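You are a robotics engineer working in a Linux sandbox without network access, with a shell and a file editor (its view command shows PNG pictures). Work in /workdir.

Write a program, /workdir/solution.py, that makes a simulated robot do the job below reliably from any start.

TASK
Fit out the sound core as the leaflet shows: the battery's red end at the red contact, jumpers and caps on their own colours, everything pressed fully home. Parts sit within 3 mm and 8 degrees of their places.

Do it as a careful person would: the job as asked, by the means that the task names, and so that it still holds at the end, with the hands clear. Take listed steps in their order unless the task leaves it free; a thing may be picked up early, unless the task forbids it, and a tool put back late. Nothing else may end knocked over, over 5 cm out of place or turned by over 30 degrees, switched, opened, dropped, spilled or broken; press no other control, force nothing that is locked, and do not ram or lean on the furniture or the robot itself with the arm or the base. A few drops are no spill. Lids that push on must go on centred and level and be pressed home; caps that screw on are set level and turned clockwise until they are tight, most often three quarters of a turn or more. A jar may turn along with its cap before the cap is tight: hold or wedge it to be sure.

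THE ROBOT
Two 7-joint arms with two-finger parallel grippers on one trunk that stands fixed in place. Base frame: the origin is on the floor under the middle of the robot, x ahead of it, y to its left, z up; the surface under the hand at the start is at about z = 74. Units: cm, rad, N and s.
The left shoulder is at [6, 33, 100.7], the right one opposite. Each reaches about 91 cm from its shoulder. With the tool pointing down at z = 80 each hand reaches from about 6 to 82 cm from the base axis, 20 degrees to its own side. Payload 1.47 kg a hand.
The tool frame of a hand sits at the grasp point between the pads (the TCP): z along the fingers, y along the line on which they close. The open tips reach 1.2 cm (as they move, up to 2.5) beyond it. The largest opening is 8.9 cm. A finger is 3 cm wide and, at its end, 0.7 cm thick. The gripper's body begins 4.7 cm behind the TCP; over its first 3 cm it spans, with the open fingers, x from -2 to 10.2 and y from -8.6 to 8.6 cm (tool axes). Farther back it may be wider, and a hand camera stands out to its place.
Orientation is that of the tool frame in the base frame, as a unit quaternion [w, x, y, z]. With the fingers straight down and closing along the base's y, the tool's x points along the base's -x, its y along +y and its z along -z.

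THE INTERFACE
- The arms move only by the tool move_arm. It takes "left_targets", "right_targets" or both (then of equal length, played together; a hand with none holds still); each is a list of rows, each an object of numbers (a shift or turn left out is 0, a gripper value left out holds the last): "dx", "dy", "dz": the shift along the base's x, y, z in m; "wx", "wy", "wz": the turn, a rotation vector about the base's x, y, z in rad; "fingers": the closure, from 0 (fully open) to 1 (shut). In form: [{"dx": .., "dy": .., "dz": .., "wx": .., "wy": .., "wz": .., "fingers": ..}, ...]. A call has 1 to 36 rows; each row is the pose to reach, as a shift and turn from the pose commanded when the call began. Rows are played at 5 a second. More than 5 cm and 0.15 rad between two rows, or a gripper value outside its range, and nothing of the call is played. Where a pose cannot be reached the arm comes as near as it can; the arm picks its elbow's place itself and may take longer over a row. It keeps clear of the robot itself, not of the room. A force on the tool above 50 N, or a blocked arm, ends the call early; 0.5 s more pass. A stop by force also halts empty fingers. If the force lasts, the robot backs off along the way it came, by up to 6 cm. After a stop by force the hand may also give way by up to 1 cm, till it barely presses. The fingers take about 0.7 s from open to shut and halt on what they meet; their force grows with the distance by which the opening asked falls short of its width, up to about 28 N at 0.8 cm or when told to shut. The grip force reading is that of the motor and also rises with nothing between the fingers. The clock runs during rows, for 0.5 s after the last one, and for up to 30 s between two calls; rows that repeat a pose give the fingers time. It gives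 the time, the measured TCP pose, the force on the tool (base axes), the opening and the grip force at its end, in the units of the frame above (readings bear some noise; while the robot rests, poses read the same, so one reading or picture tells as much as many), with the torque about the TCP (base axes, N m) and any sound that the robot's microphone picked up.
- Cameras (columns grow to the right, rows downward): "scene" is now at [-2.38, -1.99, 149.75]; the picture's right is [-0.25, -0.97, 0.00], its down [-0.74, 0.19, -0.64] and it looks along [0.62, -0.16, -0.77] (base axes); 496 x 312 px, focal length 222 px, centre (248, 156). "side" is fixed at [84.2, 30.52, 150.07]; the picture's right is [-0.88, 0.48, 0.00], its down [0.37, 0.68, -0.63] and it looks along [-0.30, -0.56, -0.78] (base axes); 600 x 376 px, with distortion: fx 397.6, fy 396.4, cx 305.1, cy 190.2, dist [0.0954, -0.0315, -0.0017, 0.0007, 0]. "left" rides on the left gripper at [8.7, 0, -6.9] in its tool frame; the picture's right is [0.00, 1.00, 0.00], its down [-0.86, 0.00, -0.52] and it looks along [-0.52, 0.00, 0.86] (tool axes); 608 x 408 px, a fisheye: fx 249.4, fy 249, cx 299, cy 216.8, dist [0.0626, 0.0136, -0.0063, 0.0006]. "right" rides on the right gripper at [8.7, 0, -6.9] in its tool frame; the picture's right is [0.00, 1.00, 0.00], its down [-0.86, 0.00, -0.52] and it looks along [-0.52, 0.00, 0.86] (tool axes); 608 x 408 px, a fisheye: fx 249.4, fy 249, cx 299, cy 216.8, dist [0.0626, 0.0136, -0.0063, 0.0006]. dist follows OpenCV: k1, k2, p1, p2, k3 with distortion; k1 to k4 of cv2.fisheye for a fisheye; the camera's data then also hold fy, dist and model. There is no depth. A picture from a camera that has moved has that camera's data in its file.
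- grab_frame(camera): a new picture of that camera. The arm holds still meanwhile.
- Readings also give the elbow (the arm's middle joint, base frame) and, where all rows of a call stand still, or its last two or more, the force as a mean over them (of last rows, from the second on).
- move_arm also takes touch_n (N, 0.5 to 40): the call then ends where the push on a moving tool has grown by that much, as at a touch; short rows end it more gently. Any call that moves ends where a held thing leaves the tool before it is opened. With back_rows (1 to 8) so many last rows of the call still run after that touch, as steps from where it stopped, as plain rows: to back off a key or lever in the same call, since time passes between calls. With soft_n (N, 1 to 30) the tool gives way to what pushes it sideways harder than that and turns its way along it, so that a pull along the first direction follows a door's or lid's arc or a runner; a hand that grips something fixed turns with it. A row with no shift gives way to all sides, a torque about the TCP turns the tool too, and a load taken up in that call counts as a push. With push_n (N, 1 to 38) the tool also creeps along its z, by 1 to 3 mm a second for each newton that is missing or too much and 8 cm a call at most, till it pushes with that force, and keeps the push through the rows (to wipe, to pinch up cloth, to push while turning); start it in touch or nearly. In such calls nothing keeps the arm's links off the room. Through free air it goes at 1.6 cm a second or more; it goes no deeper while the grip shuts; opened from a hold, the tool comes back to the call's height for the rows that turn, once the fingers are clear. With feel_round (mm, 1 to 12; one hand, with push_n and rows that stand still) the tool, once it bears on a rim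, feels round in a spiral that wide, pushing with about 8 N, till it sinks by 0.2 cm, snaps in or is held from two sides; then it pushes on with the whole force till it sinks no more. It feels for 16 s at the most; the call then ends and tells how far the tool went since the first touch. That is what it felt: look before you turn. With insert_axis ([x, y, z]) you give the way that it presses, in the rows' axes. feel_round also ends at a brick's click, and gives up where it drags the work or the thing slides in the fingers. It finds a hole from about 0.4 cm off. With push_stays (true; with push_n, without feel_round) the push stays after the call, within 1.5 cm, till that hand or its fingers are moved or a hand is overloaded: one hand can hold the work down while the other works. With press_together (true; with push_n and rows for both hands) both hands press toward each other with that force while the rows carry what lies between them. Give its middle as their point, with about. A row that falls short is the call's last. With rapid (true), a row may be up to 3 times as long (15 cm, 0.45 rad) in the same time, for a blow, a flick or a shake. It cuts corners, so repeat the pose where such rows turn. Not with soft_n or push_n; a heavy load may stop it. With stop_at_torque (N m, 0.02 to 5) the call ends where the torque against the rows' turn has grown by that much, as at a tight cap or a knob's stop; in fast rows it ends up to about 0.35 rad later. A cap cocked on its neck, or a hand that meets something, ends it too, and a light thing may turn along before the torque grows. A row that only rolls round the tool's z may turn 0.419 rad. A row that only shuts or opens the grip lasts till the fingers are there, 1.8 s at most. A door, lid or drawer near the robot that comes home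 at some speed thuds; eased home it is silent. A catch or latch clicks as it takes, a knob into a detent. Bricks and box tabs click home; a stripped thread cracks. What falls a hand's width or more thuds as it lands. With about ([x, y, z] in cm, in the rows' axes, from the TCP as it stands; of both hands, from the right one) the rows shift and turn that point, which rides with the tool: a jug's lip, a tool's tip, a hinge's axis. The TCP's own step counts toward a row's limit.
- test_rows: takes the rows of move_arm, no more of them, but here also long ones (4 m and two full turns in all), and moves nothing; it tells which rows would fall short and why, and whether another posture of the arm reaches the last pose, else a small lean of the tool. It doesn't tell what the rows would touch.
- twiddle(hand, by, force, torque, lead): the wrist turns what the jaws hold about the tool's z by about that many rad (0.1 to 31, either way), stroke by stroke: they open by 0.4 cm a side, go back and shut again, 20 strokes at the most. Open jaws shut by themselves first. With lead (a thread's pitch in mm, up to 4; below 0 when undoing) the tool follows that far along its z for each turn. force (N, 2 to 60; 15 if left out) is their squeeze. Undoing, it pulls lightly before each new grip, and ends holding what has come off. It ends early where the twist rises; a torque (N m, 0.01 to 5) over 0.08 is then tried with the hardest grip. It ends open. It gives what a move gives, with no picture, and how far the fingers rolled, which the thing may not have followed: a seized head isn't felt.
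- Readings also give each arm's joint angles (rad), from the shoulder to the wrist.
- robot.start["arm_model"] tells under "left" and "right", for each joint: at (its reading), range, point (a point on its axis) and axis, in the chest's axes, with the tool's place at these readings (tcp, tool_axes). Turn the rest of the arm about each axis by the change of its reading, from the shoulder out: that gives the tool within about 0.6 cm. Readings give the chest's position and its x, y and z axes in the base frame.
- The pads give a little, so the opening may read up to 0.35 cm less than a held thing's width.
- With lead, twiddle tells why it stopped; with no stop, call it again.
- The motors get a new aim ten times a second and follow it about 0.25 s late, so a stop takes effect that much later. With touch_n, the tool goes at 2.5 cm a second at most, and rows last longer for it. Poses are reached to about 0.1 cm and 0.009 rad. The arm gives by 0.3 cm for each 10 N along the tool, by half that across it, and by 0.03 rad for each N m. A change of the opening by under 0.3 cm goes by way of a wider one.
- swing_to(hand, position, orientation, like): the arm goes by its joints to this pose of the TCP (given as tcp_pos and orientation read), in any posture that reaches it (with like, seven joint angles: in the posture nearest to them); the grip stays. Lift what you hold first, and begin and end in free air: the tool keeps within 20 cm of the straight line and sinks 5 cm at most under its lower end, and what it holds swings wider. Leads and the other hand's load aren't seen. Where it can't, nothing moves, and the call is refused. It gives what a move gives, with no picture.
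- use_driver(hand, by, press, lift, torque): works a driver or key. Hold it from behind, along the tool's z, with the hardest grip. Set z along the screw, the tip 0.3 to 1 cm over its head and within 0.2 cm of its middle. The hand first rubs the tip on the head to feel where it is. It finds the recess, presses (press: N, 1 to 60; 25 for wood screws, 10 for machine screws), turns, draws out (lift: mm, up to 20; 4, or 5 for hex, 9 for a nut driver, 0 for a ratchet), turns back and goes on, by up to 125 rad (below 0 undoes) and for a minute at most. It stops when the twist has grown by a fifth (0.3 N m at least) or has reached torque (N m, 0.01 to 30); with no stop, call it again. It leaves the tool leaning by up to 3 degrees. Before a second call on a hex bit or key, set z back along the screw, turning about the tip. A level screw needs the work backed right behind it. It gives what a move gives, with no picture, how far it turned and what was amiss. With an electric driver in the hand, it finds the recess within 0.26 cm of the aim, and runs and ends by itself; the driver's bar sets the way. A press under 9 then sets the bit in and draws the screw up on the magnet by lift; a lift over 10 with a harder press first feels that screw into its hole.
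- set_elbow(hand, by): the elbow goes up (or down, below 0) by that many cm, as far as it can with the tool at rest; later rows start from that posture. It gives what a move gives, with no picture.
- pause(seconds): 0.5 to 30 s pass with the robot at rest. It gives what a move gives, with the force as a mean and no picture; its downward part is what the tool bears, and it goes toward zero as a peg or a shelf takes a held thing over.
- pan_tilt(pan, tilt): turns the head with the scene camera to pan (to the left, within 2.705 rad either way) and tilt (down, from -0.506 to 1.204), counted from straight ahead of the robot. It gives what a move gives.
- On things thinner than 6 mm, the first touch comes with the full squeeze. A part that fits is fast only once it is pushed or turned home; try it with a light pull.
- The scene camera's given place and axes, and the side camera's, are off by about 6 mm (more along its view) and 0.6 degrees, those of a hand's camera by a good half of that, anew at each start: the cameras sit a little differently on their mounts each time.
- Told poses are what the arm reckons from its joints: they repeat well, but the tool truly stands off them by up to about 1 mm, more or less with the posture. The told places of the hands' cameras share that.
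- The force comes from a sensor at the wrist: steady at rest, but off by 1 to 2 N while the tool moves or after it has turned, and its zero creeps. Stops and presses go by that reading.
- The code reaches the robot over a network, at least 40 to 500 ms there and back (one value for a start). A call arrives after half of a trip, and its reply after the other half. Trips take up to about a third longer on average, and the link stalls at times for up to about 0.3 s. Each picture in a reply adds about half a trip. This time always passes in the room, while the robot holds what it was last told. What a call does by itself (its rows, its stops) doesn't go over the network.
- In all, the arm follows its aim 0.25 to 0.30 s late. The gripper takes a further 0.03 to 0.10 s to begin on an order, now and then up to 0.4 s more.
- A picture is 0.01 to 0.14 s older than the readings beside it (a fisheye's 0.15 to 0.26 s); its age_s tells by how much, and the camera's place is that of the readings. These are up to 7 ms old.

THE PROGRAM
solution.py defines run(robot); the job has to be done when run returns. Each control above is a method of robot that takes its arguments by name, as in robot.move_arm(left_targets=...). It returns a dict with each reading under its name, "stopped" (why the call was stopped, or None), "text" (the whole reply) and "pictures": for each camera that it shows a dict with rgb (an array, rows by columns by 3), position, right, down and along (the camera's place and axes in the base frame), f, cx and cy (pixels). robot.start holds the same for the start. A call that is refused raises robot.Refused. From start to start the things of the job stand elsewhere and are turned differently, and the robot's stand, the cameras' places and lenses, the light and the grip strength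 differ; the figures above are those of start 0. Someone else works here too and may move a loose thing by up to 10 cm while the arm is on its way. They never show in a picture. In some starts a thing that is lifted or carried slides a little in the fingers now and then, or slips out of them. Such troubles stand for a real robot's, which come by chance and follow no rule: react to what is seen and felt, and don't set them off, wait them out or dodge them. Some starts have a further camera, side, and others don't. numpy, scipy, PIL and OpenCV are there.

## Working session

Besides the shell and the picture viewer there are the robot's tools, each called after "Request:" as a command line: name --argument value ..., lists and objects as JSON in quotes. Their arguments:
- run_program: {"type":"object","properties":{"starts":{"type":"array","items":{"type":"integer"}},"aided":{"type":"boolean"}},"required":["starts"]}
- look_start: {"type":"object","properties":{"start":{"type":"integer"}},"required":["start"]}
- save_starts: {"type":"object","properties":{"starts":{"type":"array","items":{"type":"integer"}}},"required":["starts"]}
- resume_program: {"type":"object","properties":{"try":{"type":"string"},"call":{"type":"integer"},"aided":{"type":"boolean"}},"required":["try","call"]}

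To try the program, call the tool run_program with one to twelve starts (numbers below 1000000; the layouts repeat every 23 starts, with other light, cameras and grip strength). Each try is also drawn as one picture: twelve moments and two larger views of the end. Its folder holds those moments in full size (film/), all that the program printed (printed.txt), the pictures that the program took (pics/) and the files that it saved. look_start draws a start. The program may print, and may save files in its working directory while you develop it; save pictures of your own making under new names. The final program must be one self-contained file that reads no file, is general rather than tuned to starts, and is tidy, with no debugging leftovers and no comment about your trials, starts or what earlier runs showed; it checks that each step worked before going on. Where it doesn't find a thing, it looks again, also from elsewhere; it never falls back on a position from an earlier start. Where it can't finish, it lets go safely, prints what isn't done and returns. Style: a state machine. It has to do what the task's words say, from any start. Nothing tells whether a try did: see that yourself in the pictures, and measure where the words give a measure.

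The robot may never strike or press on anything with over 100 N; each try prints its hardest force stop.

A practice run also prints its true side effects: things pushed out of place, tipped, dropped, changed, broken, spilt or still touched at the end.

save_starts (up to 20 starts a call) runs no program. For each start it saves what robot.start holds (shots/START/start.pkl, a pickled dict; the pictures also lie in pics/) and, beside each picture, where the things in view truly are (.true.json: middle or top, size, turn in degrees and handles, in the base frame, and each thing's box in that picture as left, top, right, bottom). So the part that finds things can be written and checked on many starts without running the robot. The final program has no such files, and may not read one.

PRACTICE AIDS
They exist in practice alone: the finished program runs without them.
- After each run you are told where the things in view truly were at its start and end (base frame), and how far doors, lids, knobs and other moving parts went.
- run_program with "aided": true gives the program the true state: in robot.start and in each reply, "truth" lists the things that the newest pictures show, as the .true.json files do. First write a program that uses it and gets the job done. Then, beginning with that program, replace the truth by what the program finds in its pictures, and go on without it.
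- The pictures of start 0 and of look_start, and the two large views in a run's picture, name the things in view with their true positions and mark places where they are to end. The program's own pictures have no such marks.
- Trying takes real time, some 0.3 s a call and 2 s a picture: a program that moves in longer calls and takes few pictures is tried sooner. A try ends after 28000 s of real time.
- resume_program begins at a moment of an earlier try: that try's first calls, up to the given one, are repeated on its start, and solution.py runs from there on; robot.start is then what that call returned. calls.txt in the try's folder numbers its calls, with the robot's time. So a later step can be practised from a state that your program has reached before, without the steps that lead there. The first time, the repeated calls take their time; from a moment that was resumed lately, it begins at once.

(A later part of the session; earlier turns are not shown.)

```bash
cd /workdir; wc -l src/*; cat src/80_job.py
```

```text
   78 src/10_base.py
  122 src/20_mesh.py
   90 src/25_models.py
   66 src/27_kinds.py
  139 src/30_view.py
  161 src/40_colour.py
   69 src/42_board.py
   97 src/44_search.py
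  171 src/50_arm.py
  153 src/60_plan.py
   14 src/65_steps.py
  158 src/70_bench.py
  343 src/80_job.py
 1661 total


# ---------------------------------------------------------------- the job

class Job(Bench):
    """The state machine: each state is a method that does one thing, checks it and returns the next state."""

    def __init__(self, robot):
        super().__init__(robot)
        self.robot, self.tries = robot, collections.Counter()
        self.part, self.move, self.gripped, self.held, self.home = None, None, None, None, None

    def run(self):
        state = self.find
        while state:
            try:
                state = state()
            except (Mishap, self.robot.Refused) as mishap:
                print(f'Mishap: {mishap}.')
                state = None if state == self.finish else self.recover if self.again('mishap', 40) else self.finish
        for part in self.parts:
            if not part.fitted:
                print(f'Not done: the {part.name} is not fitted.')
        if self.open_latches() > 0:
            print('Not done: a part has not snapped home.')

    def again(self, what, most, part=None):
        """Counts one more try at something; tells whether that is still within the most that are allowed."""
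        tries = (part or self).tries
        tries[what] += 1
        return tries[what] <= most

    # States that find things

    def find(self):
        """Finds the board in the first pictures, or else by turning the head."""
        views = [View(self.robot.start['pictures'][name]) for name in ('scene', *HANDS)]
        for pan in (0, 0.6, -0.6, None):
            board, share = find_board(views, TABLE)
            if share > 0.3:
                self.set_board(board)
                return self.survey
            if pan is not None:
                self.robot.pan_tilt(pan=pan, tilt=0.85)
                views.append(View(self.robot.grab_frame(camera='scene')['pictures']['scene']))
        return None

    def survey(self):
        """Looks over the whole table, calibrates the hand cameras on the board and the spine, and finds the parts."""
        for arm in self.arms:
            if not arm.swing(PARKED[arm.hand]):
                self.travel(arm, PARKED[arm.hand])
        wide = self.tour()
        for arm, side in zip(self.arms[::-1], (-1, 1)):
            at = apply(self.board, [np.clip(apply(inv(self.board), [60, 10 * side, 0])[0], -8, 8), 0, 1])
            for yaw in (-110, -35, 35, 110):
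                self.look(at + 13.5 * Z + 7 * turn(Z, yaw)[:3, 0], at, [arm], [yaw - 15, yaw, yaw + 15])
        board, agreement = calibrate(self.views, self.arms, self.board)
        if agreement < 0.3:
            self.set_board(find_board(wide, TABLE)[0])
            return self.survey if self.again('survey', 2) else self.finish
        self.set_board(board)
        self.locate(wide, self.views[len(wide):])
        return self.choose

    def choose(self):
        """Takes up the first step of the leaflet that is not done."""
        self.part = part = next((part for part in self.parts if not part.fitted), None)
        if part is None:
            return self.review
        return self.search if part.pose is None else self.plan if part.quality > SURE else self.inspect

    def search(self):
        """Looks for a part whose place is not known: round where it was last seen, then everywhere, then all anew."""
        part = self.part
        if not self.again('search', 6, part):
            return self.finish
        if part.tries['search'] % 3 == 0:
            self.forget()
        if part.tries['search'] % 3 == 1 and part.last_seen is not None:
            self.locate(self.look_round(part.last_seen, 20, (90, 180, 270)))
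        else:
            self.locate(self.tour(21 - 4 * (part.tries['search'] // 3)))
        return self.choose

    def inspect(self):
        """Looks at the part from close by, to learn just how it lies."""
        part = self.part
        views = self.look_round(part.middle, 13.5, np.array([105, 255]) + 40 * (part.tries['pick'] % 2))
        if views:
            part.quality, T = Search(part.kind, part.middle, 0.9, views, self.board, self.things(part)).lying()
        if not views or part.quality < FOUND:
            part.ruled_out.append(part.middle)
            part.lose()
            return self.choose
        part.pose = T
        return self.check if self.in_pocket(part) else self.plan

    # States that move a part

    def plan(self):
        """Chooses the arm and the grip, and whether the part must be set down on the way or a neighbour moved first."""
        wanted = self.part
        if not self.again('plan', 14, wanted):
            return self.finish
        others = sorted(self.loose(wanted), key=lambda other: np.linalg.norm(other.middle - wanted.middle))
        for part in [wanted] + [other for other in others if np.linalg.norm(other.middle - wanted.middle) < 9]:
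            relief = Relief(self.board, self.things(part))
            spot = relief.free_spot((48, 0))
            for spots in ([spot], [spot, spot + 0.6 * Z]):
                seat = self.seat(part) if part is wanted else None
                self.move = plan_move(part.kind, part.pose, seat, relief, self.arms, spots, part.missed)
                if self.move:
                    self.part = part
                    return self.pick
        self.forget()
        return self.choose

    def pick(self):
        """Makes sure from above that the part still lies there, and grips it."""
        part, (arm, width, take, _, _) = self.part, self.move
        grip = inv(part.pose) @ take
        back = pose(at=(part.kind.shape.radius + 0.6) * unit(Z - take[2, 1] * take[:3, 1]))
        part.tries['pick'] += 1
        self.travel(arm, back @ take, width + PLAY)
        search = Search(part.kind, part.middle, 0.6, [arm.picture()], self.board, self.things(part))
        _, quality, T = search.refine(part.pose, spread((0.2, 0.2, 0.01), (0.1, 0.1, 1)))
        if quality < part.quality * 0.7 ** (1 + part.tries['doubt']):
            part.tries['doubt'] += 1
            return self.inspect
        part.pose, take = T, T @ grip
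        arm.follow([back @ take, take], 0.5, rest=1, touch_n=5)
        off = (arm.pose - take)[:3, 3]
        if np.linalg.norm(off) > 0.25 or not (arm.grip(0) and self.has_part()):
            part.missed.append(take)
            raise Mishap(f'the fingers did not get hold of the {part.name}')
        self.gripped = self.held = shift(*-off @ take[:3, :3] * [1, 0, 1]) @ inv(grip)
        self.load = apply(self.held, part.kind.shape.corners)
        part.tries['search'], part.tries['doubt'], part.ruled_out = 0, 0, []
        return self.carry

    def carry(self):
        """Takes the part to just over its seat, or over the spot where it is to be set down."""
        self.travel(self.arm, self.move.put)
        return self.align if self.move.seats else self.set_down

    def put_back(self):
        """Takes the part back to where it lay, to be gripped anew."""
        self.move = self.move._replace(put=self.part.pose @ inv(self.gripped), seats=False)
        return self.carry

    def set_down(self):
        """Lowers the part till it touches, and lets go."""
        put = self.move.put
        self.arm.follow([shift(z=1.5) @ put, shift(z=-0.1) @ put], 0.5, rest=1, touch_n=4)
        self.let_go()
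        self.part.quality = 0
        return self.choose

    def align(self):
        """Holds the part just over its seat and learns from a picture how the two truly stand to each other."""
        arm, part = self.arm, self.part
        above = shift(z=part.depth + 0.5) @ self.seated_tool()
        if not arm.follow([shift(z=1.5) @ above, above], 0.5, touch_n=4):
            raise Mishap(f'the {part.name} did not get to its seat')
        view = arm.picture()
        if abs(self.see_hold(view)) > 0.14 and self.again('slide', 3, part):
            raise Mishap(f'the {part.name} has slid in the fingers')
        self.see_spine(view, self.seat(part)[:3, 3], [(part.kind.shape, view.tool @ self.held)])
        self.home = self.seated_tool()
        return self.insert

    def insert(self):
        """Lowers the part into its seat and presses, a little harder each time, till it snaps or is down."""
        arm, part, heard = self.arm, self.part, len(self.arm.sounds)

        def is_home():
            down = self.height() < 0.15
            return down if not part.snaps else self.open_latches() < 0 or down and 'snap' in arm.sounds[heard:]

        arm.follow([shift(z=part.depth + 0.25) @ self.home], 0.3, rest=0, touch_n=4)
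        arm.follow([shift(z=-0.1) @ self.home], 0.1, rest=1, touch_n=3)
        for force in (5, 7, 9, 11, 13, 16) if part.snaps else (7, 12):
            if self.has_part() and (not is_home() or not part.snaps and force < 10):
                arm.push(force)
        if self.has_part() and not is_home() and self.height() > 0.3:
            arm.push(12, feel_round=3)
        if not self.has_part():
            raise Mishap(f'the {part.name} has slipped out of the fingers')
        if is_home() or self.height() < 0.3:
            part.snapped = 'snap' in arm.sounds[heard:]
            self.let_go()
            return self.check
        arm.follow([shift(z=part.depth + 2) @ self.home], 0.3)
        if part.tries['insert'] % 2:
            raise Mishap(f'the {part.name} did not go in')
        part.tries['insert'] += 1
        return self.align

    # States that make sure

    def check(self):
        """Looks whether the part sits in its seat; has it pressed home or taken up again if it does not."""
        part = self.part
        self.travel(self.arm, self.arm.pose)
        views = [self.arm.picture()]
        quality, height = self.see_seated(part, views)
        if not part.snapped and (quality < FOUND or height > 0.15):
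            views = self.look_round(self.seat(part)[:3, 3], 14, (120, 240))
            quality, height = self.see_seated(part, views)
        if not part.snapped and quality < 0.2:
            part.lose()
            return self.choose
        if not part.snapped and (part.snaps or height > 0.15):
            if self.again('tamp', 2, part):
                return self.tamp
            if height > 0.25:
                part.tries['tamp'] = 0
                return self.plan
        self.mark_fitted(part, True)
        return self.relatch if self.open_latches() > 0 and part.name in HOSTS else self.choose

    def tamp(self):
        """Presses on a part that is in its seat but not home."""
        part, before = self.part, self.open_latches()
        self.press_on(part, (8, 14, 22), lambda: self.open_latches() < before)
        part.snapped = self.open_latches() < before
        return self.check

    def relatch(self):
        """Presses down again the part that has popped out under the one that was just fitted on it."""
        host = next(part for part in self.parts if part.name == HOSTS[self.part.name])
        self.press_on(host, (5, 8), lambda: self.open_latches() <= 0)
        return self.choose

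    def review(self):
        """With every step done, presses on each part while a latch is open, and looks at those that have none."""
        for part in self.parts:
            if part.snaps and self.open_latches() > 0 and self.again('review', 1, part):
                self.press_on(part, (6, 12), lambda: self.open_latches() <= 0)
        for part in self.parts:
            if part.name in PLAIN and part.name != 'crystal' and self.again('review', 1, part):
                self.mark_fitted(part, False)
                self.part = part
                self.look_round(self.seat(part)[:3, 3], 14, [180])
                return self.check
        return self.finish

    def recover(self):
        """After a mishap, has a part that is still held put back, and has one that is not looked for or looked at."""
        part = self.part
        if part is None:
            return self.survey
        if self.held is not None:
            self.arm.grip(0)
            if self.has_part():
                return self.put_back
            self.let_go()
            if np.linalg.norm((part.pose - self.seat(part))[:2, 3]) < 3:
                return self.check
            part.lose()
        elif self.arm and self.arm.opening < self.move.width + PLAY - 0.3:
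            self.arm.grip(self.move.width + PLAY)
        if len(part.missed) == 2 and self.again('forget', 1, part):
            self.forget()
        part.quality = 0
        return self.choose

    def finish(self):
        """Sets down whatever is still held, and takes the hands clear."""
        if self.held is not None:
            self.arm.follow([shift(z=TABLE - apply(self.arm.pose, self.load)[:, 2].min()) @ self.arm.pose], 0.5, touch_n=4)
            self.let_go()
        self.park()

    # What the states share

    def has_part(self):
        return -0.5 < self.arm.opening - self.move.width < 0.15

    def height(self):
        """How far the held part still is over its seat."""
        return (self.arm.pose - self.home)[2, 3]

    def in_pocket(self, part):
        seat = part.kind.nearest(part.pose, self.seat(part))
        off = part.middle - apply(seat, part.kind.shape.middle)
        return np.linalg.norm(off[:2]) < 0.25 and off[2] < part.depth and angle_between(seat, part.pose) < 10

    def seated_tool(self):
        """The tool pose that has the held part in its seat."""
        return self.part.kind.nearest(self.arm.pose @ self.held, self.seat(self.part)) @ inv(self.held)

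    def let_go(self):
        self.part.pose, self.held, self.load = self.arm.pose @ self.held, None, np.empty((0, 3))
        self.arm.grip(self.move.width + PLAY)

    def see_hold(self, view):
        """Learns from a picture how the part lies between the fingers; gives how far it has slid across the view."""
        kind, T = self.part.kind, view.tool @ self.gripped
        middle, closer = apply(T, kind.shape.middle), view.tool[:3, 1]
        ray = unit(middle - view.eye)
        across = np.cross(closer, ray)
        axes = np.kron(np.eye(2), np.array([across, closer, ray]).T)
        stiffness = axes @ spread((0.1, 0.1, 0.002), (0.3, 0.1, 0.3)) @ axes.T
        search = Search(kind, middle, 1.2, [view], self.board, self.things(self.part))
        found = []
        for start in np.arange(-6, 7) * 0.15:
            _, quality, S = search.refine(shift(*start * across) @ T, stiffness)
            slide = (apply(S, kind.shape.middle) - middle) @ across
            found.append((quality - 0.1 * kind.faint * (abs(slide) > 0.14), slide, S))
        self.dev, slide, S = max(found, key=lambda item: item[0])
        self.held = inv(view.tool) @ S
        return slide

    def see_seated(self, part, views):
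        """How well the pictures show the part in its seat, and how far it stands up out of it."""
        kind = part.kind
        self.see_spine(views[0], self.seat(part)[:3, 3], [(kind.shape, self.seat(part))])
        seat = kind.nearest(part.pose, self.seat(part))
        search = Search(kind, apply(seat, kind.shape.middle), 1.5, views, self.board, self.things(part))
        start = search.best(seat[None], np.arange(0, part.depth + 0.3, 0.07)[:, None] * Z, 1)[0]
        _, part.quality, part.pose = search.refine(start, spread((0.01, 0.01, 0.2), 1))
        return part.quality, (part.pose - seat)[2, 3]

    def press_on(self, part, forces, done):
        """Presses with the shut finger tips on the middle of a part in its seat, with each force in turn till done."""
        top = self.seat(part) @ shift(z=part.kind.shape.high[2] + tip_height(0))
        tools = top @ turn(Z, [0, 180] if part.name in HOSTS.values() else [90, -90]) @ DOWN
        cost, arm, tool = min(((cost, arm, tool) for arm in self.arms
                               for cost, tool in zip(arm.effort(shift(z=3) @ tools), tools)), key=lambda way: way[0])
        if np.isfinite(cost):
            self.travel(arm, tool, 0)
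            self.home = tool
            arm.follow([shift(z=2.5) @ tool, shift(z=-0.2) @ tool], 0.2, rest=1, touch_n=3)
            for force in forces:
                if not done():
                    arm.push(force)
            self.travel(arm, arm.pose, WIDEST)


def run(robot):
    Job(robot).run()
```

```bash
cd /workdir; cat src/70_bench.py src/65_steps.py
```

```text
SEARCHES = (('battery', 'sound card', 'switch block', 'light module', 'cage', 'lens', 'crystal', 'clip'),
            ('speaker', 'red jumper', 'orange cap', 'blue cap'), ('white jumper', 'cutoff pin'))
TABLE = 74.
CRUISE = 5.3  # nothing stands higher than this over the board
PARKED = {'left': shift(36, 40, 102) @ DOWN, 'right': shift(36, -35, 102) @ DOWN}
FOUND, SURE = 0.3, 0.47


class Mishap(Exception):
    """A step did not go as it should."""


class Part:
    """One part: its seat on the spine, where it is now if that is known, and what has been tried with it."""

    def __init__(self, name, x, height, depth):
        self.name, self.kind, self.snaps = name, KINDS[name], name not in PLAIN
        self.seat, self.depth, self.fitted, self.snapped = shift(x, 0, FLOOR + height), depth, False, False
        self.pose, self.quality, self.last_seen = None, 0, None
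        self.tries, self.missed, self.ruled_out = collections.Counter(), [], []

    @property
    def middle(self):
        return apply(self.pose, self.kind.shape.middle)

    def lose(self):
        if self.pose is not None:
            self.last_seen, self.pose = self.middle, None


class Bench:
    """What is known of the things on the table, and the ways to move over them and to look at them."""

    def __init__(self, robot):
        self.arms, self.parts = [Arm(robot, hand) for hand in HANDS], [Part(*step) for step in STEPS]
        self.arm, self.board, self.spine, self.assembly, self.room = None, None, None, SPINE, None
        self.views, self.load = [], np.empty((0, 3))

    def set_board(self, board):
        self.board, self.spine, self.room = board, board, Relief(board, [])
        for arm in self.arms:
            arm.wall = board @ shift(WALLS[0])

    def loose(self, but=None):
        return [part for part in self.parts if part.pose is not None and not part.fitted and part is not but]

    def things(self, but=None):
        return [(self.assembly, self.spine), (FITTINGS, self.board)] + [(part.kind.shape, part.pose) for part in self.loose(but)]

    def forget(self):
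        """Drops all that is known of the loose parts, so that they are looked for anew."""
        for part in self.parts:
            if not part.fitted:
                part.pose, part.last_seen, part.ruled_out = None, None, []

    def seat(self, part):
        return self.spine @ part.seat

    def open_latches(self):
        """How many of the fitted parts that snap have not been heard to, or have popped out again."""
        sounds = collections.Counter(sound for arm in self.arms for sound in arm.sounds)
        return sum(part.snaps for part in self.parts if part.fitted) - sounds['snap'] + sounds['pop']

    def mark_fitted(self, part, fitted):
        part.fitted = fitted
        solids = [solid.moved(other.seat) for other in self.parts if other.fitted for solid in other.kind.shape.solids]
        self.assembly = Shape(SPINE.solids + solids, 0.15, 0.25)

    def raised(self, tools, openings, margin=0):
        """The tool poses, lifted till the hand and its load are above all parts, and drawn back from the leaflet."""
        hands = [hand_points(round(2 * float(opening)) / 2) for opening in openings]
        points = np.concatenate([self.load] + [np.r_[fingers[::7], body] for fingers, body in hands])
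        lift = self.board[2, 3] + CRUISE + margin - apply(tools, points)[..., 2].min(-1)
        tools = pose(at=lift.clip(0)[:, None] * Z) @ tools
        back = LEAN * (1 - self.room.clearance(tools, points, 2)).clip(0, 24)
        return pose(at=-back[:, None] * self.board[:3, 1]) @ tools

    def travel(self, arm, goal, opening=None):
        """Takes a hand up, across and to the goal or as near above it as is safe; the other hand gets out of the way."""
        if self.arm not in (None, arm):
            self.park()
        self.arm, openings = arm, [arm.opening, arm.opening if opening is None else opening]
        way = self.raised(arm.way(*self.raised(np.array([arm.pose, goal]), openings)), openings)
        went = way[0, 2, 3] < arm.pose[2, 3] + 0.3 or arm.follow(way[:1], 1.5, rest=0)
        easy, last = arm.ease(arm.joints, way), len(way) - 1
        if went and easy <= last:
            postures, reached = arm.inverse(self.raised(way, openings, 5))
            onward = next((k for k in range(easy, last) if reached[k] and k + arm.ease(postures[k], way[k:]) > last), last)
            went, way = self.swing_over(way[:max(easy - 1, 1)], way[onward], openings), way[onward:]
        if not (went and arm.follow(way, opening=opening)):
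            raise Mishap(f'the {arm.hand} hand did not get to its goal')

    def swing_over(self, lead, goal, openings):
        """Goes along the lead and then by the joints, high above everything, over a stretch that rows would take badly."""
        arm, ends = self.arm, self.raised(np.array([lead[-1], goal]), openings, 5)
        arc = arm.forward(np.linspace(*arm.inverse(ends)[0], 13))[0]
        ends[:, :2, 3] += max((self.raised(arc, openings) - arc)[:, :2, 3], key=np.linalg.norm)
        return arm.follow([*lead, ends[0]], rest=0) and arm.swing(ends[1])

    def park(self):
        if self.arm:
            self.travel(self.arm, PARKED[self.arm.hand], WIDEST)
            self.arm = None

    def aim(self, arm, eye, target, yaws):
        """The cost and the tool pose of the best way to have an arm's camera at or over `eye`, looking at the target."""
        turns = np.array([turn(Z, yaw) @ turn(Y, -tilt) @ DOWN for yaw in yaws for tilt in (40, 25, 10, 0, -10)])
        tools = self.raised(pose(turns[:, :3, :3], eye - turns[:, :3, :3] @ arm.camera[:3, 3]), [WIDEST])
        eyes = apply(tools, arm.camera[:3, 3])
        aside = np.arccos(np.einsum('ni,ni->n', tools[:, :3, :3] @ unit(Z - 0.3 * X), unit(target - eyes)).clip(-1, 1))
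        costs = arm.effort(tools) + (aside / 0.4) ** 2 + 0.4 * np.linalg.norm(eyes - eye, axis=1) + angle_between(tools, arm.pose) / 150
        return costs.min() + 0.7 * (arm is not self.arm), tools[costs.argmin()]

    def look(self, eye, target, arms=None, yaws=range(-120, 121, 30)):
        """Takes a picture of the target from about that place, if an arm gets there."""
        cost, tool, arm = min(((*self.aim(arm, eye, target, yaws), arm) for arm in arms or self.arms), key=lambda way: way[0])
        if np.isfinite(cost):
            self.travel(arm, tool, WIDEST)
            self.views.append(arm.picture())

    def look_round(self, at, height, angles):
        """New pictures of a place from several sides."""
        count = len(self.views)
        for angle in angles:
            self.look(np.r_[at[:2], self.board[2, 3] + height] + turn(Z, angle)[:3, 0] * height / 2, at)
        return self.views[count:]

    def tour(self, height=21):
        """New pictures of the whole work area."""
        self.views = []
        for arm, side in zip(self.arms, (-1, 1)):
            for x, y in ((7, -14), (21, -14), (34, -13), (34, 6), (21, 7), (7, 7)):
                self.look(*apply(self.board, [(side * x, y, height), (side * x, 0.8 * y - 1, 0)]), [arm], range(-90, 91, 30))
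        return self.views[:]

    def locate(self, views, close=()):
        """Looks in the pictures for each part whose place is not known."""
        for names in SEARCHES:
            parts = [part for name in names for part in self.parts if part.name == name and part.pose is None]
            places = hints(views, self.board, self.things(), {part.kind for part in parts}) if parts and views else {}
            for part in parts:
                taken = [other.middle for other in self.loose()] + part.ruled_out
                part.quality = FOUND
                for at in places.get(part.kind, ()):
                    chosen = views_of([*views, *close], at, 4)
                    if chosen and part.quality < SURE and all(np.linalg.norm((at - other)[:2]) > 1.2 for other in taken):
                        reach = 0.7 + 0.25 * part.kind.shape.radius
                        quality, T = Search(part.kind, at, reach, chosen, self.board, self.things(part)).lying()
                        if quality > part.quality:
                            part.quality, part.pose = quality, T

    def see_spine(self, view, near, hiders):
        """Finds in a picture where the spine lies now, for it has some play between its stops."""
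        found = [fit([view], self.assembly, T, spread((0.2, 0.2, 0.05), (0.1, 0.1, 0.5)), hiders,
                     keep=lambda points: np.linalg.norm(points - near, axis=1) < 9)
                 for T in self.board @ turn(Z, [-0.7, 0, 0.7])]
        self.spine, agreement = max(found, key=lambda item: item[1])
        return agreement


# ---------------------------------------------------------------- the bench

# The leaflet's steps: the part, its place along the spine, its height over the spine's floor, and how deep it goes in.
STEPS = (('speaker', -13.77, 0, 0.9), ('battery', -9.18, 0, 1.7), ('clip', -11.08, 0, 1.4), ('clip', -7.28, 0, 1.4),
         ('sound card', -2.59, 0, 0.5), ('switch block', 4.6, 0, 0.6), ('red jumper', -3.99, 1.25, 0.6),
         ('white jumper', -1.19, 1.25, 0.6), ('cutoff pin', 1.21, 0.27, 0.9), ('orange cap', 3.5, 1.55, 0.77),
         ('blue cap', 5.7, 1.55, 0.77), ('crystal', 8.6, 0, 0.7), ('light module', 11.9, 0, 0.9),
         ('lens', 14.14, 0, 0.9), ('cage', 8.6, 0, 0.7))
PLAIN = ('speaker', 'crystal', 'light module', 'lens')  # these only slide in; all the others snap
HOSTS = {'red jumper': 'sound card', 'white jumper': 'sound card', 'orange cap': 'switch block',
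         'blue cap': 'switch block'}
# Parts that are easy to tell are looked for first, so that they are not taken for the others.
```

```bash
cd /workdir; cat src/50_arm.py src/60_plan.py
```

```text
# ---------------------------------------------------------------- arms

DOWN = pose(np.diag([1., -1., -1.]))
WIDEST = 8.88


def tip_height(opening):
    """How far the finger tips reach beyond the TCP at that opening."""
    return np.sqrt(5.5 ** 2 - (opening / 2 - 0.89) ** 2) - 3.0


class HandView(View):
    """A hand camera's picture, with the tool's pose and the fingers that stand in it."""

    def __init__(self, picture, arm, opening):
        super().__init__(picture)
        self.arm, self.opening = arm, opening
        self.place()

    def place(self):
        self.pose = self.told @ self.arm.mount
        self.eye, self.tool = self.pose[:3, 3], self.pose @ inv(self.arm.camera)
        self.hiders = [(shape, self.tool @ turn(Z, side) @ shift(0, self.opening / 2, tip_height(self.opening)))
                       for finger, side in zip(FINGERS, (0, 180)) for shape in (finger, KNUCKLE)]


class Arm:
    """One arm: its readings, its kinematics and its plain moves."""

    def __init__(self, robot, hand):
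        self.robot, self.hand = robot, hand
        model = robot.start['arm_model'][hand]
        chest = pose(np.array(robot.start['chest axes']).T, robot.start['chest position'])
        self.at, (self.low, self.high) = np.array(model['at']), np.array(model['range']).T
        self.points, self.axes = apply(chest, model['point']), unit(np.array(model['axis']) @ chest[:3, :3].T)
        self.tool = chest @ pose(Rotation.from_matrix(np.array(model['tool_axes']).T).as_matrix(), model['tcp'])
        self.offset = np.eye(4)  # from the tool's told pose to the pose that goes with the last picture
        self.sounds, self.wall = [], None
        self.read(robot.start)
        self.camera, self.mount = inv(self.pose) @ View(robot.start['pictures'][hand]).told, np.eye(4)

    def listen(self, reply):
        self.sounds += re.findall(r'snap|pop', ''.join(re.findall(r'heard:.*', reply['text'])))
        return reply

    def read(self, reply):
        self.reply = self.listen(reply)
        quaternion, at, self.joints, self.force, self.opening = (
            np.array(reply[f'{self.hand}_{name}'], float)
            for name in ('orientation', 'tcp_pos', 'joint angles', 'contact_force', 'opening'))
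        self.told = pose(Rotation.from_quat(np.roll(quaternion, -1)).as_matrix(), at)
        self.pose = self.told @ self.offset
        return reply

    def forward(self, q):
        """Tool poses for many postures, with a point and the direction of each joint's axis."""
        T, points, axes = np.tile(np.eye(4), (len(q), 1, 1)), [], []
        for point, axis, angle in zip(self.points, self.axes, (q - self.at).T):
            points.append(apply(T, point))
            axes.append(T[:, :3, :3] @ axis)
            T = T @ twist(np.c_[np.zeros((len(q), 3)), angle[:, None] * axis], point)
        return T @ self.tool, np.stack(points, 1), np.stack(axes, 1)

    def lack(self, q, goals):
        T, points, axes = self.forward(q)
        turns = Rotation.from_matrix(goals[:, :3, :3] @ T[:, :3, :3].transpose(0, 2, 1)).as_rotvec()
        J = np.concatenate([np.cross(axes, T[:, None, :3, 3] - points) / 30, axes], 2).transpose(0, 2, 1)
        return np.c_[(goals - T)[:, :3, 3] / 30, turns], J

    def inverse(self, goals):
        """Elbow-up joint angles for many tool poses, and whether each is reached clear of the joints' ends."""
        wrist = apply(goals, -24 * Z) - self.points[0]
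        q = np.tile([0, 0.3, 0, 1.5, 0, 1.3, 0.], (len(goals), 1))
        q[:, 0] = np.arctan2(wrist[:, 1], wrist[:, 0]) * self.axes[0, 2]
        error, J = self.lack(q, goals)
        q[:, 6] = np.einsum('ni,ni->n', error[:, 3:], J[:, 3:, 6])
        for _ in range(20):
            error, J = self.lack(q, goals)
            J[:, :, 2] = 0
            step = (J.transpose(0, 2, 1) @ np.linalg.solve(J @ J.transpose(0, 2, 1) + 1e-3 * np.eye(6), error[..., None]))[..., 0]
            q += step / np.maximum(1, np.abs(step).max(1, keepdims=True) / 0.4)
            q[:, :6] = np.clip(q[:, :6], self.low[:6] + 0.15, self.high[:6] - 0.15)
            q[:, 3] = np.maximum(q[:, 3], 0.55)
        q[:, 6] = (q[:, 6] + np.pi) % (2 * np.pi) - np.pi
        return q, (np.abs(self.lack(q, goals)[0]).max(1) < 0.004) & (np.abs(q[:, 6]) < self.high[6] - 0.35) & self.free(q)

    def free(self, q):
        """Which postures keep the wrist off the trunk and the links off the wall."""
        points = self.forward(q)[1]
        off_trunk = (points[:, 5, 0] > 20) & (np.linalg.norm(points[:, 5, :2], axis=1) > 29)
        return off_trunk & (apply(inv(self.wall), points)[..., 0].max(1) < -7)

    def effort(self, goals):
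        """A cost for each tool pose: it grows as the arm stretches, folds or nears a joint's end, and is endless beyond."""
        q, reached = self.inverse(goals)
        slack = np.minimum(q - self.low, self.high - q).min(1)
        strain = np.maximum([1 - q[:, 3], q[:, 3] - 2.3, 0.7 - q[:, 5], 0.6 - slack], 0).sum(0)
        return np.where(reached & (q[:, 5] > 0.3), 3 * strain + 0.05 * np.abs(q[:, 6]), np.inf)

    def way(self, start, goal):
        """Poses from one to the other as evenly turning joints would give them, but at an even climb."""
        first, last = self.inverse(np.array([start, goal]))[0]
        way = self.forward(np.linspace(first, last, 13))[0]
        way[:, 2, 3] = np.linspace(start[2, 3], goal[2, 3], len(way))
        way[0], way[-1] = start, goal
        return way

    def ease(self, q, way):
        """Through how many of the poses rows, which always change the joints least, keep the arm in a good posture."""
        for count, T in enumerate(way):
            for _ in range(6):
                (error,), (J,) = self.lack(q[None], T[None])
                step = np.linalg.lstsq(J, error, rcond=None)[0]
                q = q + step / max(1, np.abs(step).max() / 0.1)
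            slack = np.minimum(q - self.low, self.high - q).min()
            if min(0.9 - abs(q[2]), q[3] - 0.45, q[5] - 0.25, slack - 0.15, 0.03 - np.abs(error).max()) < 0 or not self.free(q[None])[0]:
                return count
        return len(way)

    def is_at(self, T):
        return np.linalg.norm((T - self.pose)[:3, 3]) < 0.6 and angle_between(T, self.pose) < 3

    def play(self, poses, opening=None, **options):
        """Plays one row for each pose; tells whether the call ran to its end."""
        rows = []
        for T in poses:
            change = untwist(T @ inv(self.pose), self.told[:3, 3]) / [100, 100, 100, 1, 1, 1]
            rows.append(dict(zip(('dx', 'dy', 'dz', 'wx', 'wy', 'wz'), change.tolist())))
            if opening is not None:
                rows[-1]['fingers'] = float(np.clip(1 - opening / WIDEST, 0, 1))
        return not self.read(self.robot.move_arm(**{self.hand + '_targets': rows}, **options))['stopped'] and self.is_at(poses[-1])

    def follow(self, corners, step=4.8, opening=None, rest=3, **options):
        """Goes through the poses in straight lines, by at most `step` cm a row, and rests at the last for some rows."""
        corners = [self.pose, *corners]
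        changes = [untwist(B @ inv(A), A[:3, 3]) for A, B in zip(corners, corners[1:])]
        ends = np.cumsum([0] + [max(np.linalg.norm(c[:3]) / step, np.linalg.norm(c[3:]) / 0.14, 1e-6) for c in changes])
        places = np.interp(np.linspace(0, ends[-1], int(np.ceil(ends[-1])) + 1)[1:], ends, np.arange(len(ends)))
        legs = np.minimum(places.astype(int), len(changes) - 1)
        poses = [twist(changes[k] * (t - k), corners[k][:3, 3]) @ corners[k] for k, t in zip(legs, places)]
        poses += poses[-1:] * rest
        while poses:
            count = min(36, np.argmax(np.r_[angle_between(np.array(poses), self.pose) > 115, True]))
            if not self.play(poses[:count], opening, **options):
                return False
            poses = poses[count:]
        return True

    def swing(self, T):
        """Goes to a pose by the joints, into the elbow-up posture; tells whether it did."""
        quaternion = np.roll(Rotation.from_matrix(T[:3, :3]).as_quat(), 1)
        try:
            reply = self.robot.swing_to(hand=self.hand, position=T[:3, 3].tolist(), orientation=quaternion.tolist(),
                                        like=self.inverse(T[None])[0][0].tolist())
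        except self.robot.Refused:
            return False
        return not self.read(reply)['stopped']

    def push(self, force, **options):
        """Presses straight down with that force and gives way to the sides."""
        return self.play([self.pose] * 6, push_n=force, insert_axis=[0, 0, -1], **(options or {'soft_n': 2}))

    def grip(self, opening):
        return self.play([self.pose] * 2, opening)

    def picture(self):
        view = HandView(self.listen(self.robot.grab_frame(camera=self.hand))['pictures'][self.hand], self, self.opening)
        self.offset, self.pose = inv(self.told) @ view.tool, view.tool
        return view


# ---------------------------------------------------------------- room for the hand

PLAY = 0.6  # how much wider than a part the fingers open


def skin_of(step, x, y, z):
    """Points over the surface of a box, given by its range along each axis."""
    ticks = [np.linspace(low, high, int(np.ceil((high - low) / step)) + 1) for low, high in (x, y, z)]
    points = np.array(list(itertools.product(*ticks)))
    return points[((points == points.min(0)) | (points == points.max(0))).any(1)]


@functools.lru_cache
def hand_points(width):
    """Points close together over the fingers, as they close on that width, and far apart over the rest of the hand."""
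    inner, outer, tip = width / 2, (width + PLAY) / 2, tip_height(width)
    finger = np.r_[skin_of(0.3, (-1.5, 1.5), (inner, outer + 0.8), (tip - 3.8, tip)),
                   skin_of(0.3, (-0.8, 0.8), (outer + 1.35, outer + 1.35), (tip - 3.8, tip - 1))]
    finger = finger[(finger[:, 1] > outer + 0.7) | (np.abs(finger[:, 0]) > 1.4) | (finger[:, 2] > tip - 0.1)]
    elbows = 6.3 + 0.3 * width
    boxes = (((-1.2, 1.2), (-outer - 3.5, outer + 3.5), (-4, -2)), ((-1.2, 1.2), (-elbows, elbows), (-8, -4)),
             ((-3.8, 3.8), (-5.4, 5.4), (-17, -4.5)), ((4, 11.2), (-1.8, 1.8), (-10, -5.9)), ((-6, -4), (-4, 4), (-12, -7.6)),
             ((-6.5, 6.5), (-6.5, 6.5), (-30, -17)))
    return np.r_[finger, finger * [1, -1, 1]], np.concatenate([skin_of(1.8, *sides) for sides in boxes])


class Relief:
    """The height of everything on and round the table, with each thing widened a little, more and much."""
    CELL, LOW = 0.1, np.array([-66, -40])

    def __init__(self, board, things):
        self.board = board
        x, y = np.meshgrid(np.arange(self.LOW[0], 66, self.CELL), np.arange(self.LOW[1], 46, self.CELL), indexing='ij', sparse=True)
        heights = np.where((np.abs(x) < BOARD[0]) & (np.abs(y) < BOARD[1]), 0, -BOARD[2]).astype(np.float32)
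        heights += (np.abs(x) < LEAFLET[0] + 1) * np.clip((y - LEAFLET[1] + 0.3) / LEAN, 0, 29)
        heights[(x > WALLS[0]) | (y > WALLS[1])] = 60
        for shape, T in things:
            points = apply(inv(board) @ T, shape.cloud)
            np.maximum.at(heights.ravel(), self.cells(points, heights), points[:, 2])
        self.maps = [cv2.dilate(heights, cv2.getStructuringElement(cv2.MORPH_ELLIPSE, (size, size))) for size in (3, 7)]
        self.maps.append(cv2.dilate(heights, np.ones((23, 23))))

    def cells(self, points, heights):
        i, j = (np.clip((points[..., k] - self.LOW[k]) / self.CELL, 0, heights.shape[k] - 1).astype(np.int32) for k in (0, 1))
        return i * heights.shape[1] + j

    def clearance(self, tools, points, widened):
        """For each tool pose, how far the least clear of the points stays above what lies under it."""
        points = apply((inv(self.board) @ tools).astype(np.float32), points.astype(np.float32))
        return (points[..., 2] - self.maps[widened].take(self.cells(points, self.maps[0]))).min(-1, initial=np.inf)

    def crowding(self, tools, width):
        """A cost for tool poses that differ only in place: it grows as the hand nears things, and is endless at a touch."""
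        fingers, body = hand_points(width)
        first = apply(inv(self.board) @ tools[0], body)
        body = body[first[:, 2] < self.maps[2].take(self.cells(first, self.maps[0])) + 9]
        fingers = fingers[apply(tools[0], fingers)[:, 2] + (tools[:, 2, 3].min() - tools[0, 2, 3]) < self.board[2, 3] + 4.8]
        tight, roomy, wide = (self.clearance(tools, *case) for case in ((fingers, 0), (fingers, 1), (body, 2)))
        cost = 4 * np.maximum(0.35 - tight, 0) + 1.2 * (roomy < 0.1) + np.maximum(1.2 - wide, 0)
        return np.where((tight > 0.08) & (wide > 0.4), cost, np.inf)

    def free_spot(self, near):
        """A level place as near as can be to that point, well away from everything else."""
        coarse = self.maps[2][::5, ::5]
        uneven = cv2.morphologyEx(coarse, cv2.MORPH_GRADIENT, np.ones((3, 3))) + np.maximum(coarse, 0) > 0.01
        room = cv2.distanceTransform(np.uint8(~uneven), cv2.DIST_L2, 3) * 5 * self.CELL
        spots = apply(self.board, np.dstack([np.moveaxis(np.indices(coarse.shape), 0, -1) * 5 * self.CELL + self.LOW, coarse]))
        cost = np.linalg.norm(spots[..., :2] - near, axis=-1) + 5 * np.maximum(4 - room, 0) + 99 * ~in_work_area(self.board, spots, 6)
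        return spots[np.unravel_index(cost.argmin(), cost.shape)]


# ---------------------------------------------------------------- grips

class Grips:
    """The ways to hold one kind of part: tool poses in the part's frame, by direction and by offset, with their costs."""

    def __init__(self, kind):
        shape, poses, costs, self.widths = kind.shape, [], [], []
        points = np.r_[shape.edge, shape.skin]
        offsets = np.array(list(itertools.product(np.arange(-1.6, 1.7, 0.2), [0], np.arange(-1.4, 2, 0.15))))
        for closer in [Y] if kind.axis is Z and len(kind.turns) > 4 else [Y, X]:
            width = round(np.ptp(shape.corners @ closer), 2)
            face = points[points @ closer > width / 2 - 0.03]
            face = face - np.outer(face @ closer, closer)
            sides = [1] if len(kind.turns) > 1 and kind.name != 'battery' else [1, -1]
            for side, angle in itertools.product(sides, range(0, 360, 360 if kind.round and closer is kind.axis else 15)):
                z = turn(closer, angle)[:3, :3] @ -Z
                R = np.array([np.cross(side * closer, z), side * closer, z]).T
                centre = (face.min(0) + face.max(0)) / 2
                local = (face - centre) @ R - offsets[:, None]
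                inside = np.minimum(1.42 - np.abs(local[..., 0]), -local[..., 2] - 0.05)
                bite, share = inside.max(1), (inside > 0.1) / np.maximum((inside > 0.1).sum(1, keepdims=True), 1)
                held = share @ face
                breadth = np.sqrt(np.maximum(share @ (face ** 2).sum(1) - (held ** 2).sum(1), 0))
                cost = 0.8 / np.clip(bite, 0.1, 1.2) + 0.4 / (breadth + 0.1) + 0.6 * np.linalg.norm(held[:, :2], axis=1)
                costs.append(np.where(bite > 0.26, cost + 0.1 * np.abs(offsets[:, 0]), np.inf))
                poses.append(pose(R, centre + (offsets - tip_height(width) * Z) @ R.T))
                self.widths.append(width)
        self.kind, self.poses, self.costs = kind, np.array(poses), np.array(costs)

    def options(self, T, relief, arms, strictness, missed=()):
        """For a part at that pose: the cost of each grip for each arm, and the tool pose that goes with it."""
        parts = self.kind.rolled_level(T) @ self.kind.turns
        costs = np.full((len(arms),) + self.costs.shape, np.inf)
        turns = np.zeros(costs.shape, int)
        middles = parts[:, None] @ self.poses[np.arange(len(self.poses)), self.costs.argmin(1)]
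        upright = (middles[..., 2, 2] < -0.38) & (np.abs(middles[..., 2, 1]) < (0.1 if self.kind.round else 0.7))
        index = np.argwhere(upright & (middles[..., 2, 0] > -0.7))
        if len(index):
            middles = middles[tuple(index.T)]
            effort = np.array([np.maximum(arm.effort(middles), arm.effort(shift(z=6.5) @ middles)) for arm in arms])
            effort += strictness * ((np.arccos(-middles[:, 2, 2].clip(-1, 1)) / 0.52) ** 2 + np.maximum(-middles[:, 2, 0], 0))
            effort += 2 * sum(angle_between(middles, tool) < 40 for tool in missed)
            for (j, a), extra in zip(index, effort.T):
                usable = np.flatnonzero(np.isfinite(self.costs[a]))
                if np.isfinite(extra).any():
                    cost = extra[:, None] + relief.crowding(parts[j] @ self.poses[a, usable], self.widths[a])
                    turns[:, a, usable] = np.where(cost < costs[:, a, usable], j, turns[:, a, usable])
                    costs[:, a, usable] = np.minimum(cost, costs[:, a, usable])
        return costs, lambda arm, a, b: parts[turns[arm, a, b]] @ self.poses[a, b]


grips_of = functools.lru_cache(Grips)
Move = collections.namedtuple('Move', 'arm width take put seats')
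REGRIP = 5.  # the cost of setting a part down and taking it anew


def plan_move(kind, T, seat, relief, arms, spots, missed=()):
    """The next move on the cheapest way from that pose to the seat, or with no seat to one of the spots; None if there is none."""
    grips = grips_of(kind)
    take, taken = grips.options(T, relief, arms, 0.5, missed)
    take = take + grips.costs
    if not np.isfinite(take).any():
        return None
    ends = [grips.options(seat, relief, arms, 3.)] if seat is not None else []
    onward = [0.] * len(ends)
    if not ends or (take + ends[0][0]).min() > take.min() + 2 * REGRIP:
        rests = kind.distinct(kind.rests[np.isfinite([kind.unsteadiness(rest) for rest in kind.rests])], 25, kind.turns)
        stages = np.concatenate([kind.laid(rests, spot, spot[2]) for spot in spots])
        between = [grips.options(stage, relief, arms, 0.5) for stage in stages]
        wobble = np.array([REGRIP + kind.unsteadiness(stage) for stage in stages])
        values = wobble if seat is None else np.full(len(stages), np.inf)
        for _ in range(3 * len(ends)):
            ahead = functools.reduce(np.minimum, (costs + value for (costs, _), value in zip(between, values)), ends[0][0])
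            values = wobble + [(costs + grips.costs + ahead).min() for costs, _ in between]
        ends, onward = ends + between, onward + list(values)
    totals = [(take + costs).min() + value for (costs, _), value in zip(ends, onward)]
    best = int(np.argmin(totals))
    if np.isfinite(totals[best]):
        choice = np.unravel_index((take + ends[best][0]).argmin(), take.shape)
        return Move(arms[choice[0]], grips.widths[choice[1]], taken(*choice), ends[best][1](*choice), seat is not None and best == 0)
```

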